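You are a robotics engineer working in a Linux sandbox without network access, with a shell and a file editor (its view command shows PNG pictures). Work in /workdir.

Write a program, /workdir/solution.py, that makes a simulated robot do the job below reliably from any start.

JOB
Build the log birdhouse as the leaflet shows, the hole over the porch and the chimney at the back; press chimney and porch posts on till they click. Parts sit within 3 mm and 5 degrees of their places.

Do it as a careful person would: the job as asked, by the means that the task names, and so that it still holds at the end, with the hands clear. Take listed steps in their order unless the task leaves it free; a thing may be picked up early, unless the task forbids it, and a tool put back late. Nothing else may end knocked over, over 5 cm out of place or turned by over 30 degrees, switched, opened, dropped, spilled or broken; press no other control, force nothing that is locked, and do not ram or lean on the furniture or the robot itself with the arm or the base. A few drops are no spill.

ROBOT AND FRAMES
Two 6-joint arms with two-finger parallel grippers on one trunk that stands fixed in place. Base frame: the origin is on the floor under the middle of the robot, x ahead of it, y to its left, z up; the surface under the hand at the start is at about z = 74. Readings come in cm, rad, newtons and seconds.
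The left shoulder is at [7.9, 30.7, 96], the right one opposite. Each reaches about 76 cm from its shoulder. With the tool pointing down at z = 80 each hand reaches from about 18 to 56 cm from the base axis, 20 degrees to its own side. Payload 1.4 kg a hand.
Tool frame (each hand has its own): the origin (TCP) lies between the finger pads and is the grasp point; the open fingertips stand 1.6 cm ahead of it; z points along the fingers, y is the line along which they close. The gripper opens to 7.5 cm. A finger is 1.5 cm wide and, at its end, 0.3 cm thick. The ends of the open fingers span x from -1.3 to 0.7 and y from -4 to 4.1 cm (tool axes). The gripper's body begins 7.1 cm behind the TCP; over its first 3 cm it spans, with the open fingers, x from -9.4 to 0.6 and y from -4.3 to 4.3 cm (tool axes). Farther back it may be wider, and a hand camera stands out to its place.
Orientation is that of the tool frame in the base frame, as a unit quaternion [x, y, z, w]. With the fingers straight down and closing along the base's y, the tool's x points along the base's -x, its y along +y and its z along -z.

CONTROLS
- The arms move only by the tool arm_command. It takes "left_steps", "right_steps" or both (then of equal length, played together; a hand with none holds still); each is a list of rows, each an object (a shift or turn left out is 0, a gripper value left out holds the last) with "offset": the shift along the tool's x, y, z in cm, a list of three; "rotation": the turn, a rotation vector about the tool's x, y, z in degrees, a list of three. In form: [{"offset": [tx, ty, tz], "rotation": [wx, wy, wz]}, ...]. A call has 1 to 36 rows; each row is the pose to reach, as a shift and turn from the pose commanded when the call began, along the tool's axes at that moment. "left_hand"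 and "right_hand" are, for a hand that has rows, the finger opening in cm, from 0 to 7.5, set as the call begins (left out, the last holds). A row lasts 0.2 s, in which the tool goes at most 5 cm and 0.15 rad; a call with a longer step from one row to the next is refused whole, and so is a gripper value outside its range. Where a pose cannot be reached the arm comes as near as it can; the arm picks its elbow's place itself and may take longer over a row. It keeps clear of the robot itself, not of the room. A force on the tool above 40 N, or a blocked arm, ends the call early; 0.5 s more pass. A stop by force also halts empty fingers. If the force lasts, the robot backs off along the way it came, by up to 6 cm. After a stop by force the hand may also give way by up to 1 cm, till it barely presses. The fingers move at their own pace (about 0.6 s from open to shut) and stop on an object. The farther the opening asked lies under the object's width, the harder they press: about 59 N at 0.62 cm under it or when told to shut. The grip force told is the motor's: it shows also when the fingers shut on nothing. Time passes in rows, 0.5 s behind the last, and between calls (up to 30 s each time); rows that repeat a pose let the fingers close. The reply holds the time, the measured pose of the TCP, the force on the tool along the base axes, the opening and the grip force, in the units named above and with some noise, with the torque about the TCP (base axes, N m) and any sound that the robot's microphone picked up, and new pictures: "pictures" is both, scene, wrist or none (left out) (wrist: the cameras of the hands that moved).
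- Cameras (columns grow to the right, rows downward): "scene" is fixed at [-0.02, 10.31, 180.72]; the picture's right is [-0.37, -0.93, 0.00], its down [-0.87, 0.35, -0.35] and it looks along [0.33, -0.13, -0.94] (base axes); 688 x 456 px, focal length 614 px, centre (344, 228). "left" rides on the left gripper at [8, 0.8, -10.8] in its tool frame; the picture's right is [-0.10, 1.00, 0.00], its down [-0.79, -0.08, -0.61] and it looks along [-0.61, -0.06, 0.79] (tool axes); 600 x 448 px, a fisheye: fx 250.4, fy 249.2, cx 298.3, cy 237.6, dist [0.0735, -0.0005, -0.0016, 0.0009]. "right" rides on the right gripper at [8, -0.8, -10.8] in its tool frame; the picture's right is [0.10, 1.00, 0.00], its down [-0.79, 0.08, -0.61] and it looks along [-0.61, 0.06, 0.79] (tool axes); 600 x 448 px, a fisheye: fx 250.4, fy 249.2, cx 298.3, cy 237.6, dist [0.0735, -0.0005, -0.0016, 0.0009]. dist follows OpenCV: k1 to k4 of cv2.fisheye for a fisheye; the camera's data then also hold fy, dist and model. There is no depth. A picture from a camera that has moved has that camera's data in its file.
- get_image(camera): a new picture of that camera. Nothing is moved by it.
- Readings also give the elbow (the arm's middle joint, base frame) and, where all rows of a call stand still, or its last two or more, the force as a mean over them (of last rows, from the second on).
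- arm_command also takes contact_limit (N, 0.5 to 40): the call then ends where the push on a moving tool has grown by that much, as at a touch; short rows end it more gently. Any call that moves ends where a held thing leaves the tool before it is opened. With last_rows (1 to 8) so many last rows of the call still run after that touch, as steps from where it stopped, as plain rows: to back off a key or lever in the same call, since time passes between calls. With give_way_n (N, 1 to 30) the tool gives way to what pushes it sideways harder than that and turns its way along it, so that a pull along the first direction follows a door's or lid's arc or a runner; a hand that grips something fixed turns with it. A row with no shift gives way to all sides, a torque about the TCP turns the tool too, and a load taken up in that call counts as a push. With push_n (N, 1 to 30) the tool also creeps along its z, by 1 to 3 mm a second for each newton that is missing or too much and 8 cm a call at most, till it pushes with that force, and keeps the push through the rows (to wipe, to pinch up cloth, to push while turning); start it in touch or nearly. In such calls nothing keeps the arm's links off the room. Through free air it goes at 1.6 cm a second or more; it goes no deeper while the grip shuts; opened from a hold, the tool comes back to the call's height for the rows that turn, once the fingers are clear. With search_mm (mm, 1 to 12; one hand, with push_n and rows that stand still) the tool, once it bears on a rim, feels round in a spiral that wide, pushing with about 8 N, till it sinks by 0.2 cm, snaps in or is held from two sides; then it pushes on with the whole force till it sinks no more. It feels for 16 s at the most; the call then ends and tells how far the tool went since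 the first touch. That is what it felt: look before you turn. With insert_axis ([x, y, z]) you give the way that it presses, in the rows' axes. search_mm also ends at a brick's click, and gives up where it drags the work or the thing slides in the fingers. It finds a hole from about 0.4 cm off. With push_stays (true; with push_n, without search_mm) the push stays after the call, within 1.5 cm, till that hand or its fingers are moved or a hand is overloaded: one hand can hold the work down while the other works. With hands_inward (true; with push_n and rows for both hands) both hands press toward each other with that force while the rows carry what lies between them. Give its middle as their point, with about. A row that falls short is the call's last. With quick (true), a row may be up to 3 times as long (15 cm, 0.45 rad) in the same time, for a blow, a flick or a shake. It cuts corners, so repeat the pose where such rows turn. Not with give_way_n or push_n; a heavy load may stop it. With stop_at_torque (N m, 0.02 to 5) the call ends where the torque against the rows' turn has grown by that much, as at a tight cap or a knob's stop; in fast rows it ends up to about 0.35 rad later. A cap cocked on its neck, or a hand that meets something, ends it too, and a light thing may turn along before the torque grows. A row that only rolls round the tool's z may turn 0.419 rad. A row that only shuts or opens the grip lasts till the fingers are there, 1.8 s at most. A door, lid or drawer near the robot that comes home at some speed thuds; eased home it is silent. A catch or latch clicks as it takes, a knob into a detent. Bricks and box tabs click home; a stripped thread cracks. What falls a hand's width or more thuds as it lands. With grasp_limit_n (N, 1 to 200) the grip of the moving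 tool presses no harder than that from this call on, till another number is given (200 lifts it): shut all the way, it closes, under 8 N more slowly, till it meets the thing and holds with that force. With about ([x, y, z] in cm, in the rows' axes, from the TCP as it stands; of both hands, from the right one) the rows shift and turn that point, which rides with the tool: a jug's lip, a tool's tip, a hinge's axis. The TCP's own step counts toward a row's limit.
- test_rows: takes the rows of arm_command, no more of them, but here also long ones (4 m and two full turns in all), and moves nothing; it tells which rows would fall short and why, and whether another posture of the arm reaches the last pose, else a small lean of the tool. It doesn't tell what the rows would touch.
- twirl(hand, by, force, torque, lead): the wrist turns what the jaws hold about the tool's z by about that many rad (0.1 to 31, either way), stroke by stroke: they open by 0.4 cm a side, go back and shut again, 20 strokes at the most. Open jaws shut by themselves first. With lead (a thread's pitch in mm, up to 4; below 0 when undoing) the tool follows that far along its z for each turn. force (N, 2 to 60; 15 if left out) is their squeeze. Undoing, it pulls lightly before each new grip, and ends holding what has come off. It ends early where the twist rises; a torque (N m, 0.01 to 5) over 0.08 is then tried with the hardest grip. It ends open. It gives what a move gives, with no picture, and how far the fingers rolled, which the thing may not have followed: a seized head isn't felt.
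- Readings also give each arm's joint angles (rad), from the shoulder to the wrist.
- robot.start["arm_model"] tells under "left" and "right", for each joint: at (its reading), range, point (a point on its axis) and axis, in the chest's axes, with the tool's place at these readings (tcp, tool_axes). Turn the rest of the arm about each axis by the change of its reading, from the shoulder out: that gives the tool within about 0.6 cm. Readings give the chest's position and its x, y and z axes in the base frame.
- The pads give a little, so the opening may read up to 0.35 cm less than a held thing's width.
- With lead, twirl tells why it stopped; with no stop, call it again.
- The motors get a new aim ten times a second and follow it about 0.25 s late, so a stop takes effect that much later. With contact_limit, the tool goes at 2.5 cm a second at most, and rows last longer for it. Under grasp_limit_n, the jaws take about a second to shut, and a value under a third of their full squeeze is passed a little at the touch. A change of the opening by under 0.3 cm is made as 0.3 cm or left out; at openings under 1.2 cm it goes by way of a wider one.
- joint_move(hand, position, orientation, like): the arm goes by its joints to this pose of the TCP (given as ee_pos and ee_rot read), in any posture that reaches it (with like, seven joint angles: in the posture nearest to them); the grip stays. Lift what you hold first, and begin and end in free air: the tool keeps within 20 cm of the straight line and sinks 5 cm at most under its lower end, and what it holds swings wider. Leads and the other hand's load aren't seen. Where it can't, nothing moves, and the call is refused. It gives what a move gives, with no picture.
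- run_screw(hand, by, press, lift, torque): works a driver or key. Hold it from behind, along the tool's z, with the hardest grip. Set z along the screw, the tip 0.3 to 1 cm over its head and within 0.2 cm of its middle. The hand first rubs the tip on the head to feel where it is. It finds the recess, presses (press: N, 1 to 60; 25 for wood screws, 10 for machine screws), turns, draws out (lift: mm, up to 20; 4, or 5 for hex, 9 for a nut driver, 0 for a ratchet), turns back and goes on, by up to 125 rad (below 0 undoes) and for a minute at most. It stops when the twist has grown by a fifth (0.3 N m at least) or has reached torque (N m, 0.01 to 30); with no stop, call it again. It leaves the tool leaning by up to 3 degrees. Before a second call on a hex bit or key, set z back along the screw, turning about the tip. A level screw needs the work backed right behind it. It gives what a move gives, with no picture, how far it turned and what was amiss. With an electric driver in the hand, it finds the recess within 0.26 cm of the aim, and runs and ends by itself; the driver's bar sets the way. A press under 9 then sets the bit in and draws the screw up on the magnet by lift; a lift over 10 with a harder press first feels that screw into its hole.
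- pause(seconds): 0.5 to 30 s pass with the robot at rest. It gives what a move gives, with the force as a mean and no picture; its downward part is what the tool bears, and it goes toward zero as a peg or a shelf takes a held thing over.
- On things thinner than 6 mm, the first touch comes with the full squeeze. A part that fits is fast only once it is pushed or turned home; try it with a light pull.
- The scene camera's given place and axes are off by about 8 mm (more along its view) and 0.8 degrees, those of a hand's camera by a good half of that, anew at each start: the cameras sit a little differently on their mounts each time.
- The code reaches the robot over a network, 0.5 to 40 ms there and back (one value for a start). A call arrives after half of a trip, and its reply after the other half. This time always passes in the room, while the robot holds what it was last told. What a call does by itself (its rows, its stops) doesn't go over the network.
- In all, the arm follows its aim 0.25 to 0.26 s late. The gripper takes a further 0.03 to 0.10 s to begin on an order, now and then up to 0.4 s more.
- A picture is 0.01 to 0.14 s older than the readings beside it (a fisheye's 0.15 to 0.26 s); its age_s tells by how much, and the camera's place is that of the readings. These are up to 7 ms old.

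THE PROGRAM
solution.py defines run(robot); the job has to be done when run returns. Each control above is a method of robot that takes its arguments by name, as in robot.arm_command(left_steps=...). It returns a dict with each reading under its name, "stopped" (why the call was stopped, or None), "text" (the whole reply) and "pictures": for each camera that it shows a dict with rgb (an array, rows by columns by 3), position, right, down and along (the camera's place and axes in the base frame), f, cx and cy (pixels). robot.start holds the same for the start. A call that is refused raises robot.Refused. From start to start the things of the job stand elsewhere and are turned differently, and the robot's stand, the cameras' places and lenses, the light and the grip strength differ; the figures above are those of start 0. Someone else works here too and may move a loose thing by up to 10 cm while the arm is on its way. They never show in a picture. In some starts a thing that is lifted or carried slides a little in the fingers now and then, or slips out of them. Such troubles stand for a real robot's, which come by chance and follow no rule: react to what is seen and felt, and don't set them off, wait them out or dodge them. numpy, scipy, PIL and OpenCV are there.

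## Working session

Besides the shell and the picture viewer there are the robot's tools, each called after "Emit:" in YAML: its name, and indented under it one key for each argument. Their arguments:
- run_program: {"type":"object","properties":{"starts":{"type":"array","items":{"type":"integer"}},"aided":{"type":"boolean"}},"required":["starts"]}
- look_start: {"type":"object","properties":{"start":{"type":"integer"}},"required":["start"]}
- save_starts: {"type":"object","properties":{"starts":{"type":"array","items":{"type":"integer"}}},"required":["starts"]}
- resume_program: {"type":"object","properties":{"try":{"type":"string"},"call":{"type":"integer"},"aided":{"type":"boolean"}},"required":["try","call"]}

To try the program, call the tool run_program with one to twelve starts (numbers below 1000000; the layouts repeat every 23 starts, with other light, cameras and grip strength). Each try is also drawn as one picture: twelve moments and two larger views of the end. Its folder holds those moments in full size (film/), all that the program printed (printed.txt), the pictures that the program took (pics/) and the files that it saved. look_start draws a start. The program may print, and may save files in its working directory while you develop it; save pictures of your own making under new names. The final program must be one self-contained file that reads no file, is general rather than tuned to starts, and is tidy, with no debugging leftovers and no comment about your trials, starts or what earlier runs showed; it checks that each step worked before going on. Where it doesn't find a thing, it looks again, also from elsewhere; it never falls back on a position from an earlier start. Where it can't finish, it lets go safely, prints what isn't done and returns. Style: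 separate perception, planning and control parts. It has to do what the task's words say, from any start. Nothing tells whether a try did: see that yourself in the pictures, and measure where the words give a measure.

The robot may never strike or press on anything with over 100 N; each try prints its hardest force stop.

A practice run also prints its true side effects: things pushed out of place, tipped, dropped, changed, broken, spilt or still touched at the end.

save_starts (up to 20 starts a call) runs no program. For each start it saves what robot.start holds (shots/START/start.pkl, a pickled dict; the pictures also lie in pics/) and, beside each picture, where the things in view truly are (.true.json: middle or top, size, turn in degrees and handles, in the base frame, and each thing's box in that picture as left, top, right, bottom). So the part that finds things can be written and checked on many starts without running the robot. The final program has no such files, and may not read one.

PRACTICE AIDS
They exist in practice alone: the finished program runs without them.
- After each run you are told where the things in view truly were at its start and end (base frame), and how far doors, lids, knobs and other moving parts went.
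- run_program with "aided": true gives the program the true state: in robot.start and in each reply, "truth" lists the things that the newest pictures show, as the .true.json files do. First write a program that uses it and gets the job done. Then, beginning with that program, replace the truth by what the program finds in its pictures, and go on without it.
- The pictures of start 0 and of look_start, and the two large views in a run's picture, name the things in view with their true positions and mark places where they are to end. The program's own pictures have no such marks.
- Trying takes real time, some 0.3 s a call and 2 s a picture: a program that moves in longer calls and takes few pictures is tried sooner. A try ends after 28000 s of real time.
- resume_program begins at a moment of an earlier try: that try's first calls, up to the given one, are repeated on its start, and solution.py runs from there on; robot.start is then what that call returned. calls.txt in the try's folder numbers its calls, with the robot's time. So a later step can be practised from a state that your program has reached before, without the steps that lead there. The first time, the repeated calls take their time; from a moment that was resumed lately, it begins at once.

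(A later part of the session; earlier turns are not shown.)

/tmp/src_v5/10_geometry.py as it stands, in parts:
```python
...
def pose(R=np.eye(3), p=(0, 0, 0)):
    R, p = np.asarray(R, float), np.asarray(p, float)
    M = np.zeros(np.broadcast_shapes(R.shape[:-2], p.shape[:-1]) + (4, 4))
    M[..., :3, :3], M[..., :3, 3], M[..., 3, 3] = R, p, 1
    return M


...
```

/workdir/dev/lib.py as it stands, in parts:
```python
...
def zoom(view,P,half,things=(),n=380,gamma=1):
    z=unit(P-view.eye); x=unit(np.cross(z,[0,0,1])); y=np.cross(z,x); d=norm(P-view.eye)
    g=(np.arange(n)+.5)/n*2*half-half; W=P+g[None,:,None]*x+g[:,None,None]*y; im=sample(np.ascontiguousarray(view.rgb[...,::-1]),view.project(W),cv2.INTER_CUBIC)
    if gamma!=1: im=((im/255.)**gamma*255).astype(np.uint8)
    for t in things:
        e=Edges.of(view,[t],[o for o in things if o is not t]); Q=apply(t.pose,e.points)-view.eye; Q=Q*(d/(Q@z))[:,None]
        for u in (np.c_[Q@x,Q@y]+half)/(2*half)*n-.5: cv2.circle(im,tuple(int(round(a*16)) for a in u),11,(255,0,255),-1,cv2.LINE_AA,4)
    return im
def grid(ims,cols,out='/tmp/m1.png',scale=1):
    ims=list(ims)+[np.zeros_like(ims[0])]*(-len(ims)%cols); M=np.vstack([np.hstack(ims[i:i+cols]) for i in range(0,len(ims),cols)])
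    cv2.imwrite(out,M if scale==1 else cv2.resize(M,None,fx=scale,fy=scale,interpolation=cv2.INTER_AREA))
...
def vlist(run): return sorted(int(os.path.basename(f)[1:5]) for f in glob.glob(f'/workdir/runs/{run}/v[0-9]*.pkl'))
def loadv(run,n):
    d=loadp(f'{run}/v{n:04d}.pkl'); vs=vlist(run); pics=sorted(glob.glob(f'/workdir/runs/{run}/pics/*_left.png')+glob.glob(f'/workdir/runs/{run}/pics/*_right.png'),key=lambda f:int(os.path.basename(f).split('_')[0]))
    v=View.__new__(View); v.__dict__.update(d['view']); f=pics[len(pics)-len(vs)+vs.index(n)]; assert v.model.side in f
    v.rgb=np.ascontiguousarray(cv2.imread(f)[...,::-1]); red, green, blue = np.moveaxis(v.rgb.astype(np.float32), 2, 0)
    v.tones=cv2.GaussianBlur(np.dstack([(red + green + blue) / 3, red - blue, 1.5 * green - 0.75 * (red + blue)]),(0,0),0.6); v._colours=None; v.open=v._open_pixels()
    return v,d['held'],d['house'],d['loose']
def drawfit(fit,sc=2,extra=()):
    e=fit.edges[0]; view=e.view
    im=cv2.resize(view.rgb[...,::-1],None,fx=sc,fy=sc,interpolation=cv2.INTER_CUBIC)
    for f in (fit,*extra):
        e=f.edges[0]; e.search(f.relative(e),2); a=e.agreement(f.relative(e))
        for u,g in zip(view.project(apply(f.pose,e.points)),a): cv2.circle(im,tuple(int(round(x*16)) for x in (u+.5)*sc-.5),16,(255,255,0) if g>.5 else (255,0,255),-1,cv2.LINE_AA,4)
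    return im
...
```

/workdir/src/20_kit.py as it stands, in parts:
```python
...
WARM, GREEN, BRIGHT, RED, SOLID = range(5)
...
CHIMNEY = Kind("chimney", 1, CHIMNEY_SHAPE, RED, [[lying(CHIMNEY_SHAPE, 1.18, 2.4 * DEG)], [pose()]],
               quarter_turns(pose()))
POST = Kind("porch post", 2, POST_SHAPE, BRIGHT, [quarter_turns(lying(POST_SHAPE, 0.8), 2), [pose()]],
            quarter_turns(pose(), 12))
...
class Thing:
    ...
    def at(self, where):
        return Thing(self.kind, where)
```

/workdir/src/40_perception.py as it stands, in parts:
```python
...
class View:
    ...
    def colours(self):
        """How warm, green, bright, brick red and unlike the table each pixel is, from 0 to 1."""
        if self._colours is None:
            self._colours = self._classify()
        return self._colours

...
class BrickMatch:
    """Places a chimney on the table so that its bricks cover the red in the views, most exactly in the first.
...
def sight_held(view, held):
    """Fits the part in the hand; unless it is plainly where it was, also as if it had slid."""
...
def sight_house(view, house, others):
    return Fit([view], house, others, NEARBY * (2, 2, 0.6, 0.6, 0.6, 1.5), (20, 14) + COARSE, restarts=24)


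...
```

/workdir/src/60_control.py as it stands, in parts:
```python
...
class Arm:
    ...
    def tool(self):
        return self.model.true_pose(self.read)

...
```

```bash
cd /workdir; cat src/50_planning.py | sed -n 1,400p
```

```text
# =============================================================================
# Planning: free room, routes, grips, and places to put things
# =============================================================================

ROBOT_BODY = Shape([block(-20, 16, -43, 43, 79, 87)] + [turned([(8.5, 80), (8.5, 112)], (6, y)) for y in (30, -30)],
                   step=20)
TRANSIT_MARGIN = 1.6
HOVER = 3.5                     # height over a grip from which the hand looks and comes down
TIP = shift(-0.1, 0, -1.55)     # the TCP as seen from the middle of the fingertips


class Limb:
    """An arm with balls round its hand and what that holds (a thing in the tool frame), widened for their uncertainty."""

    def __init__(self, model, opening, held=None):
        self.model, self.balls = model, hand_balls(opening, model.mount())
        self.balls[:, 3] += 0.06 + 0.025 * norm(self.balls[:, [X, Z]] - (0, 1.6))
        if held is not None:
            points = apply(held.pose, held.shape.points[::3])
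            self.balls = np.vstack([self.balls, np.insert(points, 3, 0.2, axis=1)])


class Room:
    """What the arms keep clear of: known things, foreign ground of unknown height, and holds that failed."""

    def __init__(self, things, ground=None, failed=()):
        self.things, self.ground, self.failed = list(things), ground, failed

    def without(self, *things):
        return Room([thing for thing in self.things if thing not in things], self.ground, self.failed)

    def with_(self, *things):
        return Room(self.things + list(things), self.ground, self.failed)

    def reluctance(self, model, tools):
        """Extra cost of tool poses that are much like those of failed holds."""
        costs = np.zeros(tools.shape[:-2])
        for hold in (hold for hold in self.failed if hold.model is model):
            near = norm(tools[..., :3, 3] - hold.tool[:3, 3]) < 3.0
            alike = (tools[..., :3, :3] * hold.tool[:3, :3]).sum((-1, -2)) > 1 + 2 * np.cos(18 * DEG)
            costs += 3.5 * near * alike
        return costs

    def clearance(self, tools, limb, limit=TRANSIT_MARGIN):
        """For each tool pose, how far the arm stays from known things and from foreign ground."""
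        hand = self.free(apply(tools, limb.balls[:, :3]), limb.balls[:, 3], limit, body=True)
        return np.minimum(hand, self.free(*limb.model.link_balls(tools), limit))

    def free(self, centres, radii, limit, body=False):
        """For each set of balls, how far it stays from known things and from foreign ground."""
        points = centres.reshape(-1, 3)
        radii = np.resize(radii, len(points))
        free = np.minimum(points[:, Z] - TABLE, radii + limit)
        low, high = points.min(0) - radii.max() - limit, points.max(0) + radii.max() + limit
        if body and low[X] < ROBOT_BODY.high[X]:
            free = ROBOT_BODY.distance(points, free)
        for thing in self.things:
            corners = apply(thing.pose, thing.shape.corners)
            if (corners.min(0) < high).all() and (corners.max(0) > low).all():
                free = thing.shape.distance(apply(inverse(thing.pose), points), free)
        foreign = radii + limit if self.ground is None else self.ground.from_foreign(points)
        both = np.minimum(np.stack([free, foreign], -1) - radii[:, None], limit)
        return both.reshape(centres.shape[:-1] + (2,)).min(-2)


def detours(model, tool):
    """Poses higher up, farther back or more upright than a tool pose."""
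    offset = tool[:2, 3] - model.base[:2]
    inward, backward = -np.r_[unit(offset), 0], np.cross(tool[:3, Y], (0, 0, -1))
    ways = [0 * inward, 7 * inward, 15 * inward, 9 * backward, 18 * backward]
    poses = [pose(p=way + (0, 0, up)) @ tool for way in ways for up in (0.5, 3, 7, 12)]
    swing, roll = model.solve(tool)[0][[0, 5]]
    poses += [aim(np.r_[model.base[:2] - inward[:2] * out, z], swing / DEG, 20) @ spin(Z, -roll * share)
              for out, z in ((34, 97), (42, 99), (40, 106)) for share in (0, 1)]
    return poses


def joint_line(model, first, last, step):
    """Joint angles on the straight way between two postures, about step cm apart at the hand."""
    distance, angle = gap(*model.chain([first, last])[0])
    count = int(max(distance + 12 * angle, 30 * np.abs(last - first).max()) / step) + 2
    return first + np.outer(np.linspace(0, 1, count), last - first)


def plan_route(limb, room, start, goal, loaded=False):
    """The corners, as joint angles, of a clear way between two true tool poses, or None.

    A loaded hand would rather stay over the table.
    """
    model = limb.model
    tools = np.array([start, goal] + detours(model, start) + detours(model, goal))
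    angles, reach = model.angles_for(tools)
    clear = room.clearance(tools, limb)
    needed = np.minimum(clear - 0.15, TRANSIT_MARGIN - 0.15)
    usable = (reach > 0.03) & (clear[:, 0] > 1.0) & (clear[:, 1] >= needed[:2, 1].min())
    usable[:2] = True
    angles, needed = angles[usable], needed[usable]
    lengths = norm((angles[:, None] - angles) * (1.5, 1, 1, 0.7, 0.7, 0.4)) + 0.2
    if loaded:
        beyond = np.maximum(2 - room.ground.lookup(room.ground.inside, tools[usable, :3, 3]), 0)
        lengths += 0.3 * (beyond + beyond[:, None])
    checked = set()
    while True:
        total, parents = dijkstra(lengths, indices=1, return_predecessors=True)
        if np.isinf(total[0]):
            return None
        path = [0]
        while path[-1] != 1:
            path.append(parents[path[-1]])
        for a, b in zip(path, path[1:]):
            if (a, b) not in checked:
                way = model.true_pose(model.chain(joint_line(model, angles[a], angles[b], 1.5))[0])
                if (room.clearance(way, limb) < np.minimum(needed[a], needed[b])).any():
                    lengths[a, b] = lengths[b, a] = 0
                    break
                checked.add((a, b))
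        else:
            return angles[path]


class Grips:
    """The ways to hold a kind of part: tool poses in its frame, widths and costs.

    The firm ones serve for building, the makeshift ones only to fetch a part nearer.
    """

    def __init__(self, firm, makeshift=()):
        firm = list(firm)
        tools, self.widths, self.costs = map(np.array, zip(*firm, *makeshift))
        self.tools, self.firm = tools @ TIP, np.arange(len(tools)) < len(firm)
        self.costs[~self.firm] += 2.5


def tips_at(x, y, lowest, yaw, pitch):
    """The fingertips over a point, with their lower corner at a height."""
    return aim((x, y, lowest + 0.47 * abs(np.sin(pitch * DEG))), yaw, pitch)


def grips_along(places, lowest, width, yaw=0):
    """Grips from above on the sides of a part that runs along its x, or at a yaw to that."""
    for place, pitch in itertools.product(places, range(-20, 60, 5)):
        yield spin(Z, yaw * DEG) @ tips_at(place, 0, lowest, 0, pitch), width, 0.4 * abs(place) + ((pitch - 15) / 35) ** 2


def makeshift_grips_on_log(shape):
    """By the end, with one finger in the notch, which also serves to roll it; and across a log that lies on its side."""
    for end, pitch in itertools.product((1, -1), (-38, 10, 25, 35, 45, 52)):
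        yield tips_at(end * (shape.high[X] - 0.6), 0.15 * np.sign(pitch), 0.58, 90, pitch), LOG_END, 0.5
    for tool, width, cost in grips_along((0, 1.5, -1.5), -0.6, 2.0):
        yield spin(X, np.pi / 2) @ tool, width, cost


def grips_on_roof_peg():
    for yaw, pitch in itertools.product(range(0, 360, 30), (20, 35, 50)):
        yield tips_at(0, CHIMNEY_Y, RIDGE + 0.25, yaw, pitch) @ shift(-0.2), 0.6, 0.0


def grips_on_stub(height, width, depth):
    """Grips on a small upright part; laid on its side, it is met at a pitch 90 degrees less."""
    for pitch in range(40, 75, 5):
        yield aim((0, 0, height), 0, pitch) @ shift(z=depth), width, ((pitch - 55) / 15) ** 2


def grips_on_lying_stub(shape):
    """Grips along a small lying part, a little skew to it, and from end to end."""
    length, width = shape.high[Z], 2 * shape.high[X]
    upright = shift(z=0.45 * length) @ spin(Y, -np.pi / 2)
    for pitch in (0, 20, 35, 44, 49):
        for way, skew in itertools.product((0, 180), (0, 18, -18, 35, -35)):
            tips = tips_at(0, 0, -0.36 * width, way + skew, pitch)
            yield upright @ tips, width + abs(skew) / 22, (skew / 20) ** 2 - 2
        for way in (1, -1):
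            yield upright @ tips_at(0.05 * length, way * pitch / 120, -0.38 * width, way * 90, pitch), length, 0.0


def grips_on_sills():
    for x, yaw in itertools.product((DOWEL_X, -DOWEL_X), (90, -90)):
        for tool, width, cost in grips_along((-5.3, -4.6, -0.7, 0, 0.7, 1.4, 2.1), 0.12, 2.0, yaw):
            yield shift(x, HOUSE_Y, PLATE) @ tool, width, cost


LONG_GRIPS = Grips(grips_along((0, 1, -1, 2, -2), -0.6, 2.0), makeshift_grips_on_log(LONG_SHAPE))
SHORT_GRIPS = Grips(grips_along((0, 1, -1), -0.6, 2.0), makeshift_grips_on_log(SHORT_SHAPE))
GABLE_GRIPS = Grips(grips_along((0.3,), 5.0, 1.6))
GRIPS = {
    FLOOR: Grips(grips_on_sills()),
    LONG_PLAIN: LONG_GRIPS, LONG_GREEN: LONG_GRIPS, SHORT_PLAIN: SHORT_GRIPS, SHORT_GREEN: SHORT_GRIPS,
    FRONT_GABLE: GABLE_GRIPS, BACK_GABLE: GABLE_GRIPS,
    ROOF: Grips(itertools.chain(*(grips_along((0.3, -0.7), 8.75, 1.8, yaw) for yaw in (90, -90))), grips_on_roof_peg()),
    CHIMNEY: Grips(grips_on_stub(1.55, 2.5, 0.6), grips_on_lying_stub(CHIMNEY_SHAPE)),
    POST: Grips(grips_on_stub(2.2, 1.6, 0.24), grips_on_lying_stub(POST_SHAPE)),
}


def reach_costs(model, tools, rise):
    """How awkward tool poses are for an arm, also when raised; infinite where it can't get."""
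    costs = np.full(tools.shape[:-2], np.inf)
    likely = (tools[..., Z, Z] < -0.35) & (norm(tools[..., :2, 3] - model.base[:2]) < 76)
    angles, reach = model.angles_for(tools[likely])
    reach = np.minimum(reach, model.angles_for(raised(tools[likely], rise))[1])
    fine = (reach > 0.05) & (angles[:, 2] < 140 * DEG)
    costs[likely] = np.where(fine, 0.12 / np.maximum(reach, 0.05) + 0.15 * (angles[:, 4:] ** 2).sum(1), np.inf)
    return costs


class Hold:
    """One arm's hand on a part at one place."""

    def __init__(self, model, thing, tool, width, opening, cost):
        self.model, self.thing, self.tool = model, thing, tool
        self.width, self.opening, self.cost = width, opening, cost

    @property
    def grip(self):
        return inverse(self.thing.pose) @ self.tool


def find_holds(models, room, thing, rise=HOVER, only=None, grips=None):
    """The best clear hold for each arm and grip, keyed by both; the room includes the thing."""
    grips, holds, only = grips or GRIPS[thing.kind], {}, only and set(only)
    poses = thing.pose @ thing.kind.symmetries
    tools = poses[:, None] @ grips.tools
    for model in models:
        costs = reach_costs(model, tools, rise) + room.reluctance(model, tools)
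        if only is not None:
            costs[:, [(model, index) not in only for index in range(len(grips.costs))]] = np.inf
        for width in np.unique(grips.widths):
            which = np.argwhere(np.isfinite(costs) & (grips.widths == width))
            for spare, penalty in ((1.7, 0), (1.2, 0.3), (0.8, 1.0)):
                if not len(which):
                    break
                way = raised(tools[tuple(which.T)], np.linspace(0, rise, int(rise / 3) + 2)[:, None])
                clear = room.clearance(way, Limb(model, width + spare), 1.0).min(0)
                for (side, index), (known, foreign) in zip(which, clear):
                    cost = costs[side, index] + penalty + 4 * max(0.15 - known, 0) + 0.7 * (1 - foreign)
                    best = holds.get((model, index))
                    if known > 0 and (best is None or cost < best.cost):
                        holds[model, index] = Hold(model, thing.at(poses[side]), tools[side, index], width,
                                                   width + spare, cost)
                which = which[(clear[:, 0] < 0.15) & (clear[:, 0] > -0.6)]
    return holds


class Move:
    """Takes a part with one hold and sets it down elsewhere with the same grip."""

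    def __init__(self, thing, take, give, cost):
        self.thing, self.take, self.give, self.cost = thing, take, give, cost


def direct_move(thing, takes, gives):
    costs = GRIPS[thing.kind].costs
    moves = [Move(thing, take, gives[key], take.cost + gives[key].cost + costs[key[1]])
             for key, take in takes.items() if key in gives]
    return min(moves, key=lambda move: move.cost, default=None)


def clear_grips(model, things, thing, rise, grips):
    """Grip numbers and tool poses that fit on a thing among others, whatever the arm can reach."""
    rows = []
    tools = (thing.pose @ thing.kind.symmetries)[:, None] @ grips.tools
    for width in np.unique(grips.widths):
        which = np.argwhere((tools[..., Z, Z] < -0.35) & (grips.widths == width))
        if len(which):
            way = raised(tools[tuple(which.T)], np.linspace(0, rise, 3)[:, None])
            balls = Limb(model, width + 1.2).balls
            clear = Room(things + [thing]).free(apply(way, balls[:, :3]), balls[:, 3], 0.5)
            rows += list(which[clear.min(0)[:, 0] > 0.02])
    sides, indices = np.array(rows, int).reshape(-1, 2).T
    return indices, tools[sides, indices]


def travel_costs(model, tools, rise):
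    """Reach costs that also rule out a wrist or a camera too near the robot's body."""
    costs, balls = reach_costs(model, tools, rise), Limb(model, 2.0).balls
    fine = np.isfinite(costs)
    if fine.any():
        bulk = balls[balls[:, 3] > 2.3]
        clear = ROBOT_BODY.distance(apply(tools[fine], bulk[:, :3]).reshape(-1, 3), 10).reshape(-1, len(bulk)) - bulk[:, 3]
        costs[fine] += np.where(clear.min(1) > 1.5, np.maximum(4 - clear.min(1), 0), np.inf)
    return costs


def footprint(thing, spacing=1.5):
    """Points that cover the ground under a thing."""
    corners = apply(thing.pose, thing.shape.corners) * (1, 1, 0)
    outline = corners[ConvexHull(corners[:, :2]).vertices]
    rim = np.vstack([np.linspace(a, b, int(norm(b - a) / spacing) + 1, endpoint=False)
                     for a, b in zip(outline, np.roll(outline, 1, axis=0))])
    rim = rim[np.unique((rim / 0.6).round(), axis=0, return_index=True)[1]]
    return np.vstack([rim] + [rim[::2] + share * (rim.mean(0) - rim[::2]) for share in (0.35, 0.7)])


class Spots:
    """The free places on the table for a part in one rest, and what it costs each arm and grip to get there."""

    def __init__(self, models, room, thing, rest, keep_off, grips):
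        ground = room.ground
        places = itertools.product(np.arange(22, 70, 2.0), np.arange(-46, 51, 2.0), [TABLE])
        yaws = np.arange(0, np.pi if thing.kind in LOGS + GABLES else 2 * np.pi, 22.5 * DEG)
        flats = pose(turn(Z, yaws)[:, None], np.array(list(places))).reshape(-1, 4, 4)
        points = apply(flats, footprint(thing.at(rest)))
        field = np.minimum(ground.field(room.without(thing).things + list(keep_off)), ground.foreign)
        free = ground.lookup(np.minimum(field, ground.inside + (0 if thing.kind is POST else 1)), points).min(1)
        chosen = np.flatnonzero(free > 1.3)
        chosen = np.random.default_rng(len(chosen)).permutation(chosen)[:700]
        self.things = [thing.at(flat @ rest) for flat in flats[chosen]]
        self.crowding = 0.6 * np.maximum(3 - free[chosen], 0)
        indices, tools = clear_grips(models[0], [], thing.at(raised(rest, TABLE)), 0.0, grips)
        tools = flats[chosen] @ raised(tools, -TABLE)[:, None]
        self.costs = {}
        for model in models:
            for index, costs in zip(indices, travel_costs(model, tools, HOVER)):
                self.costs[model, index] = np.minimum(costs, self.costs.get((model, index), np.inf))
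        self.grip_costs = grips.costs

    def cheapest(self, ends):
        """For each spot, the least cost of a move between it and one of the ends: costs keyed like holds."""
        options = [self.costs[key] + self.grip_costs[key[1]] + cost for key, cost in ends.items() if key in self.costs]
        return np.min(options + [np.full(len(self.things), np.inf)], axis=0) + self.crowding


REGRIP = 3.0                    # cost of setting a part down and taking it again


def plan_stopover(models, room, thing, takes, gives, keep_off=(), rest=None):
    """The first move of the cheapest way to the gives by way of the table; without gives, just out of the way."""
    rest = rest_of(thing) if rest is None else rest
    spots, others = Spots(models, room, thing, rest, keep_off, GRIPS[thing.kind]), room.without(thing)
    if not spots.things:
        return None
    if gives:
        last = spots.cheapest({key: hold.cost for key, hold in gives.items()}) + REGRIP
        onward = np.minimum(last, spots.cheapest({key: (c + last).min() for key, c in spots.costs.items()}) + REGRIP)
    else:
        last, onward = None, 0.03 * norm(np.array([spot.middle for spot in spots.things]) - thing.middle)
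    total, moves = spots.cheapest({key: hold.cost for key, hold in takes.items()}) + onward, []
    poses = np.array([spot.pose for spot in spots.things])
    for _ in range(25):
        best = total.argmin()
        if np.isinf(total[best]) or len(moves) == 3:
            break
        spot = spots.things[best]
        holds = find_holds(models, others.with_(spot), spot, only=[*takes, *gives])
        move, later = direct_move(thing, takes, holds), onward[best]
        if gives and later == last[best]:
            second = direct_move(spot, holds, gives)
            later = second.cost + REGRIP if second else np.inf
        if move and np.isfinite(later):
            move.cost += later + spots.crowding[best]
            moves.append(move)
        distance, angle = gap(poses, spot.pose)
        total[(distance < 4) & (angle < 0.6)] = np.inf
    return min(moves, key=lambda move: move.cost, default=None)


def on_its_side(thing):
    return thing.kind in LOGS and abs(thing.pose[Z, Z]) < 0.7


def plan_righting(models, room, log, takes, keep_off):
    """A move that rolls a log from its side onto its notches, or takes it to where there is room for that."""
    grips, upright = GRIPS[log.kind], log.kind.rests[0][0]
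    by_end = itertools.product(models, np.flatnonzero(grips.widths == LOG_END))
    rolling = {key: Hold(key[0], log, None, LOG_END, None, 0.0) for key in by_end}
    return (plan_stopover(models, room, log, takes, {}, keep_off, upright)
            or plan_stopover(models, room, log, takes, rolling, [*keep_off, log]))


def present_grip(held, width):
    return Grips([(inverse(TIP @ held.pose), width, 0.0)])


def hold_as_it_is(model, room, held, width, goal, rise):
    """The hold that puts the part in the hand at a goal without a new grip, or None."""
    return find_holds([model], room.with_(goal), goal, rise, grips=present_grip(held, width)).get((model, 0))


def releases(held):
    """Poses over the table from which the part in the hand comes to rest when let go; the gentlest first.

    Where the hand can't lean far enough, the part is left to tip over the last bit.
    """
    def fingers(rest):
        return (rest @ inverse(held.pose))[:3, Z]

    rests = [min(group[0] @ held.kind.symmetries, key=lambda rest: fingers(rest)[Z]) for group in held.kind.rests]
    yield from sorted(rests, key=lambda rest: fingers(rest)[Z])
    for tilt, drop in ((12 * DEG, 0.3), (24 * DEG, 0.3), (24 * DEG, 0.8)) if held.kind not in GABLES else ():
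        tilted = from_twist(np.r_[0, 0, 0, tilt * unit(np.cross(fingers(rests[0]), (0, 0, -1)))]) @ rests[0]
        yield raised(tilted, drop - apply(tilted, held.shape.corners)[:, Z].min())


def plan_put_down(model, room, held, width, tool):
    """A hold that puts the part in the hand on a free spot not far off, or None."""
    for rest in releases(held):
        spots = Spots([model], room, held, rest, (), present_grip(held, width))
        costs = spots.cheapest({(model, 0): 0.0}) + [0.03 * norm(spot.middle - tool[:3, 3]) for spot in spots.things]
        order = np.argsort(costs)[:min(np.isfinite(costs).sum(), 60)]
        holds = (hold_as_it_is(model, room, held, width, spots.things[index], HOVER) for index in order)
```

```bash
cd /workdir; cat src/50_planning.py | sed -n 400,575p; cat > /tmp/t.py <<'E'
from lib import *
run='027_start20'; vs=vlist(run); ims=[]
for n in [860,896,905,908]:
    v,h,house,loose=loadv(run,n)
    if h is not None:
        f=sight_held(v,h); th=h.at(f.pose); print(n,f.support)
    else: th=[t for t in loose if t.kind is POST][0]
    ims+= [zoom(v,th.middle,4,[],300),zoom(v,th.middle,4,[th],300)]
grid(ims,4)
E
./py /tmp/t.py
```

```text
        holds = (hold_as_it_is(model, room, held, width, spots.things[index], HOVER) for index in order)
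        best = min(itertools.islice(filter(None, holds), 6), key=lambda hold: hold.cost, default=None)
        if best:
            return best
    return None


def firm_holds(models, room, goal, rise):
    firm = itertools.product(models, np.flatnonzero(GRIPS[goal.kind].firm))
    return find_holds(models, room.with_(goal), goal, rise, only=list(firm))


def plan_unblocking(models, room, loose, target, is_free):
    """A move that takes away a loose part which keeps the hands from a target."""
    near = [thing for thing in loose if thing is not target and norm(thing.middle - target.middle) < 25]
    near.sort(key=lambda thing: norm(thing.middle - target.middle) - 2 * thing.middle[Z])
    culprits = [thing for thing in near if is_free(room.without(thing))]
    for thing in culprits or (near if is_free(room.without(*near)) else []):
        move = plan_stopover(models, room, thing, find_holds(models, room, thing), {}, [bulk([target], 7), thing])
        if move:
            return move
    return None


def plan_delivery(models, room, candidates, goal, rise):
    """The next move that brings one of the candidates toward a goal, and whether it gets there."""
    gives = firm_holds(models, room, goal, rise)
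    if not gives:
        return None, False
    takes = {thing: find_holds(models, room, thing) for thing in candidates}
    direct = min(filter(None, (direct_move(thing, takes[thing], gives) for thing in candidates)),
                 key=lambda move: move.cost, default=None)
    if direct and direct.cost < 4 + REGRIP:
        return direct, True
    graspable = sorted((t for t in candidates if takes[t]),
                       key=lambda t: (on_its_side(t), min(hold.cost for hold in takes[t].values())))
    stopovers = (plan_righting(models, room, thing, takes[thing], [goal]) if on_its_side(thing) else
                 plan_stopover(models, room, thing, takes[thing], gives, [goal]) for thing in graspable)
    stopover = next(filter(None, stopovers), None)
    if direct and (stopover is None or direct.cost < stopover.cost + 1):
        return direct, True
    return stopover, False


def floor_way(start, goal, count=9):
    """Poses of the floor as it slides to a goal, or to each of several; it turns mostly toward the end."""
    shares = np.linspace(0, 1, count).reshape((-1,) + (1,) * (goal.ndim - 2))
    yaws = heading(start) + heading(inverse(start) @ goal) * shares ** 1.5
    return pose(turn(Z, yaws), start[:3, 3] + shares[..., None] * (goal[..., :3, 3] - start[:3, 3]))


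def in_floors_way(way, thing, spare=0.9):
    """Whether a loose thing is where the floor slides, or crowds the place where it stops."""
    local = apply(inverse(way), footprint(thing, 3.0))
    beside = norm(np.maximum(np.abs(local[..., :2]) - FLOOR.hull.high[:2], 0)).min(-1)
    wanted = 2.5 * spare if thing.middle[Z] > TABLE + 2 else 0.0
    return (beside.min(0) < np.minimum(spare, beside[0] - 0.1)) | (beside[-1] < wanted)


def house_before(seat, floor_pose):
    """The floor and what is built on it by the time that a seat is due."""
    return [Thing(FLOOR, floor_pose)] + [earlier.on(floor_pose) for earlier in SEATS[:SEATS.index(seat)]]


def bulk(things, margin):
    """A block round some things, square to the first of them."""
    corners = np.vstack([apply(inverse(things[0].pose) @ thing.pose, thing.shape.corners) for thing in things])
    zone = things[0].at(things[0].pose)
    zone.shape = Shape([block(*np.c_[corners.min(0) - margin, corners.max(0) + margin].ravel())], step=20)
    return zone


def last_seat(kind):
    return [seat for seat in SEATS if seat.kind is kind][-1]


def seat_costs(models, floors, seat, loose):
    """For each pose of the floor, the cost of the best way to fill a seat, with a change of hands if need be."""
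    base, grips = shift(z=TABLE), GRIPS[seat.kind]
    indices, tools = clear_grips(models[0], house_before(seat, base), seat.on(base), seat.entry, grips)
    lying_there = Thing(seat.kind, base @ seat.kind.rests[0][0])
    usable = np.flatnonzero(np.isin(indices, clear_grips(models[0], [], lying_there, 0.0, grips)[0]) & grips.firm[indices])
    directions = np.c_[tools[usable, :3, Z] / 0.17, tools[usable, :3, X] / 0.5].round()
    usable = usable[np.unique(directions, axis=0, return_index=True)[1]]
    tools, best = floors[:, None] @ raised(tools[usable], -TABLE), np.full(len(floors), np.inf)
    for model in models:
        far = [model.outward * thing.middle[Y] < -10 for thing in loose if thing.kind is seat.kind]
        costs = travel_costs(model, tools, seat.entry + 2) + grips.costs[indices[usable]]
        best = np.minimum(best, costs.min(1, initial=np.inf) + (REGRIP + 1) * np.mean(far or [0]))
    return best


def rank_sites(models, ground, floor, loose, seats, stuck):
    """Places for the floor from which the arms reach all the seats, and their costs."""
    places = np.array(list(itertools.product(np.arange(32, 55, 2), np.arange(-16, 17, 2), [TABLE])))
    yaws = heading(floor.pose) + np.arange(-180, 180, 12) * DEG
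    sites = np.concatenate([floor.pose[None], pose(turn(Z, yaws)[:, None], places).reshape(-1, 4, 4)])
    distance, angle = gap(floor.pose, sites)
    costs = np.r_[-2 * REGRIP, np.zeros(len(sites) - 1)] + 0.1 * distance + 3 * angle
    outline = footprint(Thing(FLOOR, pose()), 4.0)
    costs[1:][ground.lookup(ground.inside, apply(sites[1:], outline)).min(1) < -1] = np.inf
    for number, seat in enumerate(sorted(seats, key=lambda seat: not seat.clicks)):
        if number == min(2, len(seats) - 1):
            way = floor_way(floor.pose, sites)
            foreign = ground.lookup(ground.foreign, apply(way, outline)).min(-1)
            costs[foreign.min(0) < np.minimum(1.0, foreign[0] - 0.1)] = np.inf
            costs += sum((REGRIP + 1 + 20 * (thing in stuck)) * in_floors_way(way, thing) for thing in loose)
        keep = np.argsort(costs)[:min(np.isfinite(costs).sum(), 5000 if number < 3 else 1000 if number < 7 else 300)]
        if not len(keep):
            break
        sites, costs = sites[keep], costs[keep] + seat_costs(models, sites[keep], seat, loose)
    return sites, costs


def choose_site(models, room, house, seats, stuck):
    """Where the floor should stand, and which loose parts have to make way first; None if nowhere."""
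    loose, best = room.without(*house).things, (np.inf, None)
    sites, costs = rank_sites(models, room.ground, house[0], loose, seats, stuck)
    holds = {}
    for thing in loose:
        later = [other for other in loose if PARTS.index(other.kind) > max(PARTS.index(thing.kind), len(LOGS) - 1)]
        holds[thing] = list(find_holds(models, Room([thing] + later, room.ground), thing).values())
    graspable = functools.cache(lambda thing: bool(find_holds(models, room, thing)))

    def walled_in(thing, site):
        walls = Room(house_before(last_seat(thing.kind), site))
        return norm(thing.middle - site[:3, 3]) < 35 and holds[thing] and not any(
            walls.clearance(hold.tool[None], Limb(hold.model, hold.opening))[0, 0] > 0.9
            for hold in holds[thing])

    for index in np.argsort(costs)[:40]:
        if costs[index] < best[0]:
            way = floor_way(house[0].pose, sites[index])
            movers = [thing for thing in loose if in_floors_way(way, thing)]
            walled = [thing for thing in loose if thing not in movers and walled_in(thing, sites[index])]
            cost = costs[index] + (REGRIP + 1) * len(walled) + 20 * sum(not graspable(t) for t in movers + walled)
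            best = min(best, (cost, (sites[index], movers + walled)), key=lambda option: option[0])
    return best[1]


def plan_slide(models, room, house, goal):
    """The hold on a sill or a top log with which an arm slides the floor farthest toward a goal, and the floor's way."""
    floor, best = house[0], (np.inf, None, None)
    way, loose = floor_way(floor.pose, goal, 17), room.without(*house)
    for thing in (thing for thing in house[-2:] if thing.kind in LOGS + [FLOOR]):
        rise = TABLE + DOWEL_TOP - thing.pose[Z, 3] - (PLATE if thing is floor else 0) + 0.5
        for (_, index), hold in firm_holds(models, room.without(thing), thing, rise).items():
            tools = way @ inverse(floor.pose) @ hold.tool
            costs = travel_costs(hold.model, tools, rise)
            count = int(np.cumprod(np.isfinite(costs)).sum())
            if count < 3:
                continue
            cost = hold.cost + GRIPS[thing.kind].costs[index] + costs[:count].max() + 0.8 * (len(way) - count)
            if cost < best[0] and loose.clearance(tools[:count], Limb(hold.model, hold.opening))[:, 0].min() > 0.3:
                best = cost, hold, way[:count]
    return best[1:]


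def look_poses(model, room, target, distance):
    """Clear tool poses whose camera has a point in full view, the most convenient first."""
    bearing = np.arctan2(*(target - model.base)[1::-1]) / DEG
    angles = np.array(list(itertools.product(range(-100, 101, 20), range(-15, 76, 15), (-25, 0, 25))))
    tools = np.array([aim((0, 0, 0), bearing + yaw, pitch, lean) for yaw, pitch, lean in angles])
    cameras = tools @ model.mount()
    rays = cameras[:, :3, :3] @ unit(np.array([0, -0.4, 1]))
    tools[:, :3, 3] = target - distance * rays - cameras[:, :3, 3]
    costs = reach_costs(model, tools, 0.0) + 3 * (1 + rays[:, Z])
    order = np.argsort(costs)[:np.isfinite(costs).sum()]
    if not len(order):
        return []
    clear = room.clearance(tools[order], Limb(model, WIDEST))
    return list(tools[order[(clear > 1.5).all(1)]])
860 0.7984976559117759
905 0.43737621321675907
908 0.4336497220143914
```

View /tmp/m1.png

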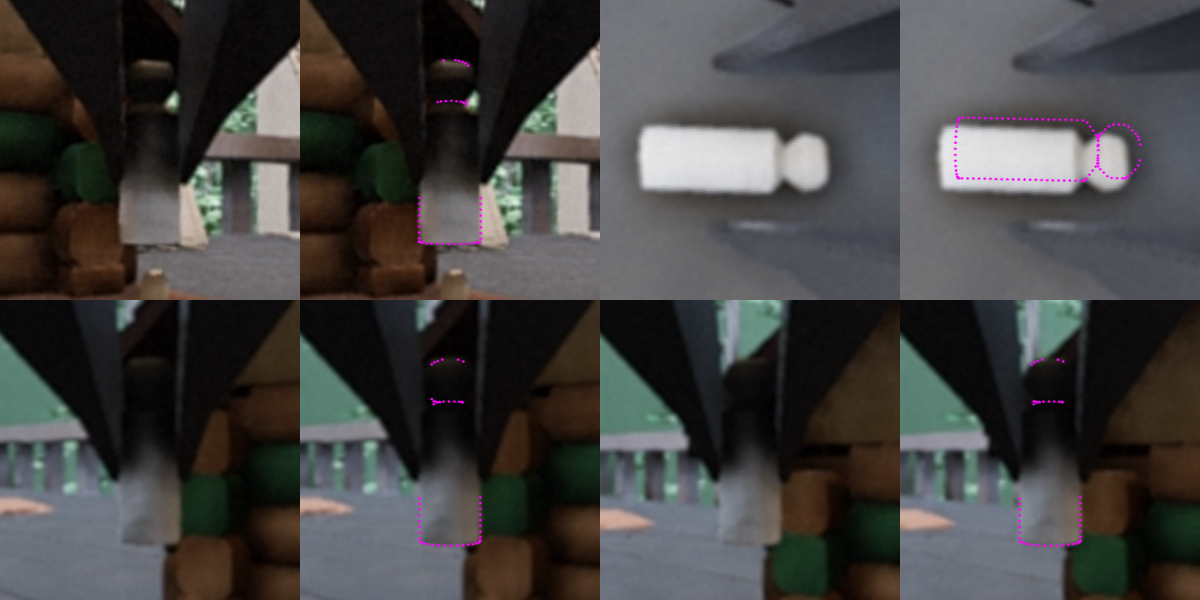

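```bash
cd /workdir; grep -E "TROUBLE|leant" runs/027_start18/log.txt | cut -c1-100;  W=150 ./show 027_start18 640 800 "held sup|house sup 0.[5-9]|misfit|press" | head -70
```

```text
[494 779s] TROUBLE HouseMoved the house does not look as expected
[575 890s] TROUBLE Trouble the right arm stopped: stopped in row 6 (right hand): the held thing left
[590 917s] TROUBLE Lost a chimney is not where it was
[605 946s] TROUBLE Lost a chimney is not where it was
[608 949s] TROUBLE Trouble the right arm stopped: out of reach
[621 975s] TROUBLE Lost a chimney is not where it was
[624 978s] TROUBLE Trouble the right arm stopped: out of reach
[637 1004s] TROUBLE Lost a chimney is not where it was
[640 1007s] TROUBLE Trouble the right arm stopped: out of reach
[653 1033s] TROUBLE Lost a chimney is not where it was
[656 1036s] TROUBLE Trouble the right arm stopped: out of reach
[807 1261s] TROUBLE HouseMoved the house does not look as expected
[868 1369s] TROUBLE HouseMoved the house does not look as expected
[897 1414s] TROUBLE Trouble the porch post has slid too far in the hand
[919 1448s] TROUBLE HouseMoved the house does not look as expected
[640] TROUBLE Trouble the right arm stopped: out of reach
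[640] look_at [48.08 29.39 75.18] (22,)
[648] find 2 views {'chimney': 1} found 1 doubt []
[648] pick gable with a hole right [33.4 22.5] up 1.0 pitch 45 w1.6/3.3 c5.4
[653] TROUBLE Lost a chimney is not where it was
[655] cmd right 5 {} w 3.29 F [-0.1, -2.1, 0.0] right hand out of reach, approached as far as the arm can: row 4 (row 4: the arm would meet the other 
[656] TROUBLE Trouble the right arm stopped: out of reach
[656] look_at [48.09 29.39 75.18] (22,)
[664] find 2 views {'chimney': 1} found 1 doubt []
[664] pick gable with a hole right [33.4 22.5] up 1.0 pitch 45 w1.6/3.3 c5.4
[669] part gable with a hole sup 0.97/62 [-0.43 -0.02 0.29 -0.01 0.12 0.12]
[674] insert 15 right [ 46.9 -11.7] up 1.0 pitch 45 w1.6/3.3 c0.4
[699] SEAT 15 sup 0.96/62 [] [-0.15 0.06 0.22 0.03 0.17 0.28]
[699] pick roof right [ 52. -41.] up 1.0 pitch 30 w1.8/3.5 c0.2
[702] part roof sup 0.69/381 [-0.09 0.02 0.27 -0.06 0.01 -0.23]
[707] insert 16 right [49. -7.9] up 1.0 pitch 30 w1.8/3.5 c0.3
[721] SEAT 16 sup 0.86/294 [] [ 0.01 -0.01 0.02 -0.04 0.14 0.04]
[721] pick chimney left [48.1 29.4] up 0.0 pitch 18 w2.5/4.2 c0.1
[721] look_at [48.07 29.38 75.18] (19, 1, <function Builder.pick.<locals>.<lambda> at 0x7f6872503c40>)
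[729] part chimney joint 2 sup 0.90 [ 0.07 0.24 -0. -0. -0. 0. ]
[734] set_down left [34. 2.] up 0.0 pitch 18 w2.5/4.2 c0.1
[742] part chimney sup 0.88/152 [ 0.04 0.02 -0. -0. 0. 2. ]
[742] pick chimney right [34. 2.] up 0.0 pitch -33 w2.5/4.2 c0.5
[742] look_at [33.99 1.97 75.18] (19, 1, <function Builder.pick.<locals>.<lambda> at 0x7f6872503c40>)
[751] part chimney joint 2 sup 0.89 [-0.26 0.02 -0. -0. 0. -4. ]
[756] insert 17 right [50.8 -4.5] up 1.0 pitch 55 w2.5/4.2 c0.2
[758] probe 0.2
[773] cmd right 20 {} w 2.37 F [-0.1, 0.5, -0.6] heard: snap
[776] SEAT 17 sup 0.62/133 [] [-0. -0.18 -0.02 1.77 -0.51 -0.1 ]
[776] pick porch post left [35.5 28.6] up 0.0 pitch 35 w1.6/3.3 c0.6
[781] part porch post sup 0.80/121 [-0.05 0.03 0.13 -0.06 -0.03 0.22]
[786] set_down left [ 32. -18.] up 0.0 pitch 35 w1.6/3.3 c0.1
[794] part porch post sup 0.79/120 [-0.25 -0.24 0.13 -0.08 -0.05 -0.2 ]
[794] pick porch post right [ 31.7 -18.3] up 0.0 pitch -35 w1.6/3.3 c0.3
[799] part porch post sup 0.92/105 [ 0.34 -0.12 0.15 -0.03 -0.05 0.62]
```

```bash
cd /workdir; W=330 ./show 027_start18 566 612 "held sup|misfit|press" | head -30; W=150 ./show 027_start18 800 930 "press" | grep -E "TROUBLE|house|insert|SEAT|held|probe|snap" | cut -c1-100 | head -70;  W=150 ./show 027_start18 485 500 | head -20
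```

```text
[569] part gable with a hole sup 0.97/60 [-0.5 -0.06 0.25 -0. 0.11 0.11]
[574] cmd right 6 {} w 0.0 F [0.7, 0.9, 0.3] stopped in row 6 (right hand): the held thing left the tool; the commanded pose is now the measured one stopped in row 6 (right hand): the held thing left the tool; the commanded pose is now the measured one
[575] TROUBLE Trouble the right arm stopped: stopped in row 6 (right hand): the held thing left the tool; the commanded pose is now the measured one
[577] look_at [33.2 22.6 75. ] (22,)
[585] find 2 views {'gable with a hole': 1} found 1 doubt []
[585] pick gable with a hole right [33.4 22.5] up 1.0 pitch 45 w1.6/3.3 c5.4
[590] TROUBLE Lost a chimney is not where it was
[592] look_at [48.06 29.44 75.18] (22,)
[600] find 2 views {'chimney': 1} found 1 doubt []
[600] pick gable with a hole right [33.4 22.5] up 1.0 pitch 45 w1.6/3.3 c5.4
[605] TROUBLE Lost a chimney is not where it was
[607] cmd right 5 {} w 3.29 F [0.3, 0.4, -0.1] right hand out of reach, approached as far as the arm can: row 4 (row 4: the arm would meet the other arm; short by 0.5 cm and 0.0 rad)
[608] TROUBLE Trouble the right arm stopped: out of reach
[608] look_at [48.09 29.37 75.18] (22,)
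[804] insert 18 right [ 48.3 -19.5] up 1.0 pitch 55 w1.6/3.3 c0.2
[806] probe 0.2
[807] held sup 0.58/59 [-0.05 0.07 -0.18 -0.19 -0.1 0.14]
[807] house sup 0.44/702 [ 0.21 0.19 0.04 -0.1 0.04 -0.76]
[807] TROUBLE HouseMoved the house does not look as expected
[818] held sup 0.76/60 [ 0.06 -0.05 0.04 0.16 0.14 -0.2 ]
[818] insert 18 right [ 48.3 -19.7] up 1.0 pitch 55 w1.6/3.3 c0.2
[822] probe 0.2
[823] held sup 0.58/57 [ 0. 0.05 -0.08 -0.11 -0.21 0.1 ]
[823] house sup 0.43/697 [ 0.12 0.47 0.04 -0.11 0. -0.19]
[826] held sup 0.67/59 [-0.02 0.01 -0.01 0.1 -0.22 -0.17]
[826] house sup 0.43/652 [ 0.01 -0.02 0.05 -0. 0.08 -0.2 ]
[830] held sup 0.65/57 [-0.05 0.01 0.08 0.06 0.02 -0.1 ]
[830] house sup 0.45/613 [ 0.01 0.07 -0.02 0.03 0.08 -0.29]
[833] cmd right 20 {} w 1.47 F [-2.8, -1.2, 1.6] heard: snap
[836] house sup 0.42/811 [ 0.12 0.02 0.1 -0.23 0.01 0.83]
[836] SEAT 18 sup 0.88/102 [] [ 0.04 0.04 0.17 -0.17 0. 0.09]
[865] insert 19 right [ 39.8 -14.3] up 1.0 pitch 55 w1.6/3.3 c0.3
[867] probe 0.2
[868] held sup 0.57/58 [ 0.07 0.08 -0.11 -0.33 -0.02 0.33]
[868] house sup 0.43/779 [ 0.08 0. -0.01 -0.1 0.02 0.56]
[868] TROUBLE HouseMoved the house does not look as expected
[879] held sup 0.75/58 [ 0.05 -0.09 0.12 0.38 -0.13 -0.48]
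[879] insert 19 right [ 39.7 -14.8] up 1.0 pitch 55 w1.6/3.3 c0.3
[883] probe 0.2
[884] held sup 0.57/59 [-0.04 0.09 -0.14 -0.34 0.05 0.37]
[884] house sup 0.46/773 [ 0.19 0.48 -0.01 -0.17 -0.17 0.03]
[887] held sup 0.59/58 [-0.01 0.01 0.01 -0.03 -0.26 0.04]
[887] house sup 0.47/710 [ 0.04 -0. 0.01 -0.07 -0.01 0.1 ]
[895] held sup 0.62/56 [-0.27 0.01 -0.18 -0.08 15.63 0.08]
[895] house sup 0.45/678 [-0.02 -0.14 -0.23 -0.24 0.12 -0.44]
[896] probe 0.5
[897] held sup 0.60/56 [ 0.05 0.03 -0.04 -0.06 -0.21 0.16]
[897] house sup 0.52/682 [-0.32 -0.42 0.03 -0.14 -0.12 1.21]
[897] TROUBLE Trouble the porch post has slid too far in the hand
[900] held sup 0.81/55 [-0.07 -0. 0.26 0.02 0.22 -0.1 ]
[916] insert 19 right [ 39.7 -15. ] up 1.0 pitch 55 w1.6/3.3 c0.7
[918] probe 0.5
[919] held sup 0.49/59 [-0.14 0.07 0.06 -0.3 -0.2 0.32]
[919] house sup 0.38/768 [-0.12 0.15 0.09 -0.16 -0.06 0.87]
[919] TROUBLE HouseMoved the house does not look as expected
[930] held sup 0.72/59 [ 0.1 -0.05 0.14 0.18 0.14 -0.14]
[930] insert 19 right [ 39.5 -15.2] up 1.0 pitch 55 w1.6/3.3 c0.7
[486] part gable with a hole sup 0.61/82 [ 0.27 0.24 -0.01 -0.04 -0.02 0.03]
[486] part long plain log sup 0.94/203 [-0.09 0.04 0.06 -0.08 -0.29 0.22]
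[491] insert 13 right [ 47.1 -10. ] up 1.0 pitch 25 w2.0/3.7 c0.4
[494] held sup 0.80/129 [-0.27 -0.05 -0.02 0.05 0.02 0.36]
[494] house sup 0.32/920 [ 0.87 -0.08 -0.02 -0.19 -0.04 1.17]
[494] TROUBLE HouseMoved the house does not look as expected
[496] look_at [48.06 -8.49 77. ] (30,)
```

```bash
cd /workdir; for f in runs/02[3-7]*/log.txt; do awk -v f=$f '/ pick /{p=$0} /insert|set_down/{q=$0} /cmd .*left the tool/{split(f,a,"/"); print a[2], substr(p,1,70), "|", $1,$3,$4,$5, $13,$14,$15,$16,$17; c=1} c&&/ find /{print "      ", substr($0,1,150); c=0}' $f; done | sed -E 's/ +/ /g'; cat > /tmp/t.py <<'E'
from lib import *
run='027_start18'
v,h,house,loose=loadv(run,590); th=[t for t in loose if t.kind is CHIMNEY][0]; print(v.eye-th.middle, th.pose[:3,2])
others=[t for t in loose+house if t is not th]
print(BrickMatch([v],th,others).support)
ims=[zoom(v,th.middle,5,[th],300)]
v.rgb=(np.dstack([v.colours[...,SOLID],v.colours[...,RED],v.colours[...,WARM]])*255).astype(np.uint8); ims.append(zoom(v,th.middle,5,[th],300))
v,h,house,loose=loadv(run,807); ims.append(cv2.resize(drawfit(sight_house(v,house,[h.at(v.tool@h.pose)]),1),(402,300)))
cv2.imwrite('/tmp/m1.png',np.hstack(ims))
E
./py /tmp/t.py
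```

```text
023_start3 [636 928s] pick roof right [ 55.4 -45.1] pitch -10 w1.8/3.5 c1.5 | [646 cmd right 19 stopped in row 8 (right
 [655 949s] find 2 views {'roof': 1} found 1 doubt [] 0.8s
024_start7 [189 327s] pick long plain log left [56.4 20.3] pitch 25 w2.0/3.7 c0. | [199 cmd left 18 stopped in row 5 (left
 [208 350s] find 2 views {'long plain log': 1, 'chimney': 1} found 1 doubt [('chimney', [21.0, 20.0], 0.52), ('chimney', [21.0, 17.0], 0.45), ('chimn
024_start8 [635 1081s] pick short plain log right [ 35.8 -42.4] pitch 20 w2.0/3. | [647 cmd right 20 stopped in row 8 (right
 [656 1109s] find 2 views {'short plain log': 1, 'porch post': 1} found 1 doubt [('porch post', [72.0, 19.0], 0.43), ('porch post', [74.0, -11.0], 0.
025_start7 [448 744s] pick long plain log left [37.9 12.1] up 0.0 pitch -38 w1.2 | [461 cmd left 5 stopped in row 5 (left
026_start0 [426 675s] pick short plain log right [ 27.7 -35.7] up 1.0 pitch -0 w | [436 cmd right 15 stopped in row 6 (right
 [445 695s] find 2 views {'short plain log': 1} found 1 doubt [] 0.8s
026_start13 [336 518s] pick short green log right [ 34.8 -52.7] up 1.0 pitch 10 w | [346 cmd right 19 stopped in row 8 (right
 [355 543s] find 2 views {'short green log': 1} found 0 doubt [('short green log', [39.0, -40.0], 0.56), ('short green log', [46.0, -39.0], 0.23), ('
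026_start15 [464 687s] pick plain gable left [62.6 33.6] up 1.0 pitch 40 w1.6/3.3 | [474 cmd left 21 stopped in row 6 (left
 [484 716s] find 2 views {'plain gable': 1} found 1 doubt [] 0.8s
026_start15 [567 823s] pick roof right [ 46.1 -27.9] up 1.0 pitch 30 w1.8/3.5 c0. | [578 cmd right 20 stopped in row 4 (right
 [587 849s] find 2 views {'roof': 1} found 1 doubt [] 2.4s
026_start15 [632 912s] pick chimney left [44.1 33.9] up 0.0 pitch -33 w2.5/4.2 c0 | [645 cmd left 31 stopped in row 11 (left
 [654 942s] find 2 views {'chimney': 1} found 1 doubt [] 0.5s
027_start13 [578 881s] pick roof right [ 45.9 -34. ] up 1.0 pitch 15 w1.8/3.5 c0. | [589 cmd right 22 stopped in row 6 (right
 [598 908s] find 2 views {'roof': 1} found 1 doubt [] 1.0s
027_start18 [564 869s] pick gable with a hole right [33.8 22.6] up 1.0 pitch 50 w | [574 cmd right 6 stopped in row 6 (right
 [585 906s] find 2 views {'gable with a hole': 1} found 1 doubt [] 0.8s
027_start19 [182 446s] pick long plain log left [47. 11.9] up 1.0 pitch 25 w2.0/ | [192 cmd left 13 stopped in row 7 (left
 [202 476s] find 2 views {'long plain log': 1, 'porch post': 2} found 1 doubt [('porch post', [13.0, 44.0], 0.62), ('porch post', [12.0, 37.0], 0.45)
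027_start7 [331 542s] pick short green log right [ 35. -24.7] up 1.0 pitch 30 w | [341 cmd right 6 stopped in row 6 (right
 [350 567s] find 2 views {'short green log': 1} found 1 doubt [] 0.8s
027_start7 [515 806s] pick long plain log left [34.4 0.8] up 1.0 pitch 30 w2.0/ | [527 cmd left 15 stopped in row 7 (left
 [536 834s] find 2 views {'long plain log': 1} found 1 doubt [] 2.0s
027_start7 [588 908s] pick plain gable left [52.4 31.1] up 1.0 pitch 35 w1.6/3.3 | [598 cmd left 14 stopped in row 5 (left
 [607 931s] find 2 views {'plain gable': 1} found 1 doubt [] 0.9s
027_start7 [676 1026s] pick roof right [ 41.8 -30. ] up 1.0 pitch 35 w1.8/3.5 c0 | [686 cmd right 18 stopped in row 7 (right
 [695 1047s] find 2 views {'roof': 1} found 0 doubt [('roof', [73.0, -9.0], 0.52), ('roof', [43.0, -19.0], 0.36), ('roof', [72.0, 2.0], 0.33)] 4.2s
[-27.31  -8.94  11.18] [-0.92 -0.39  0.04]
0.76039594
```

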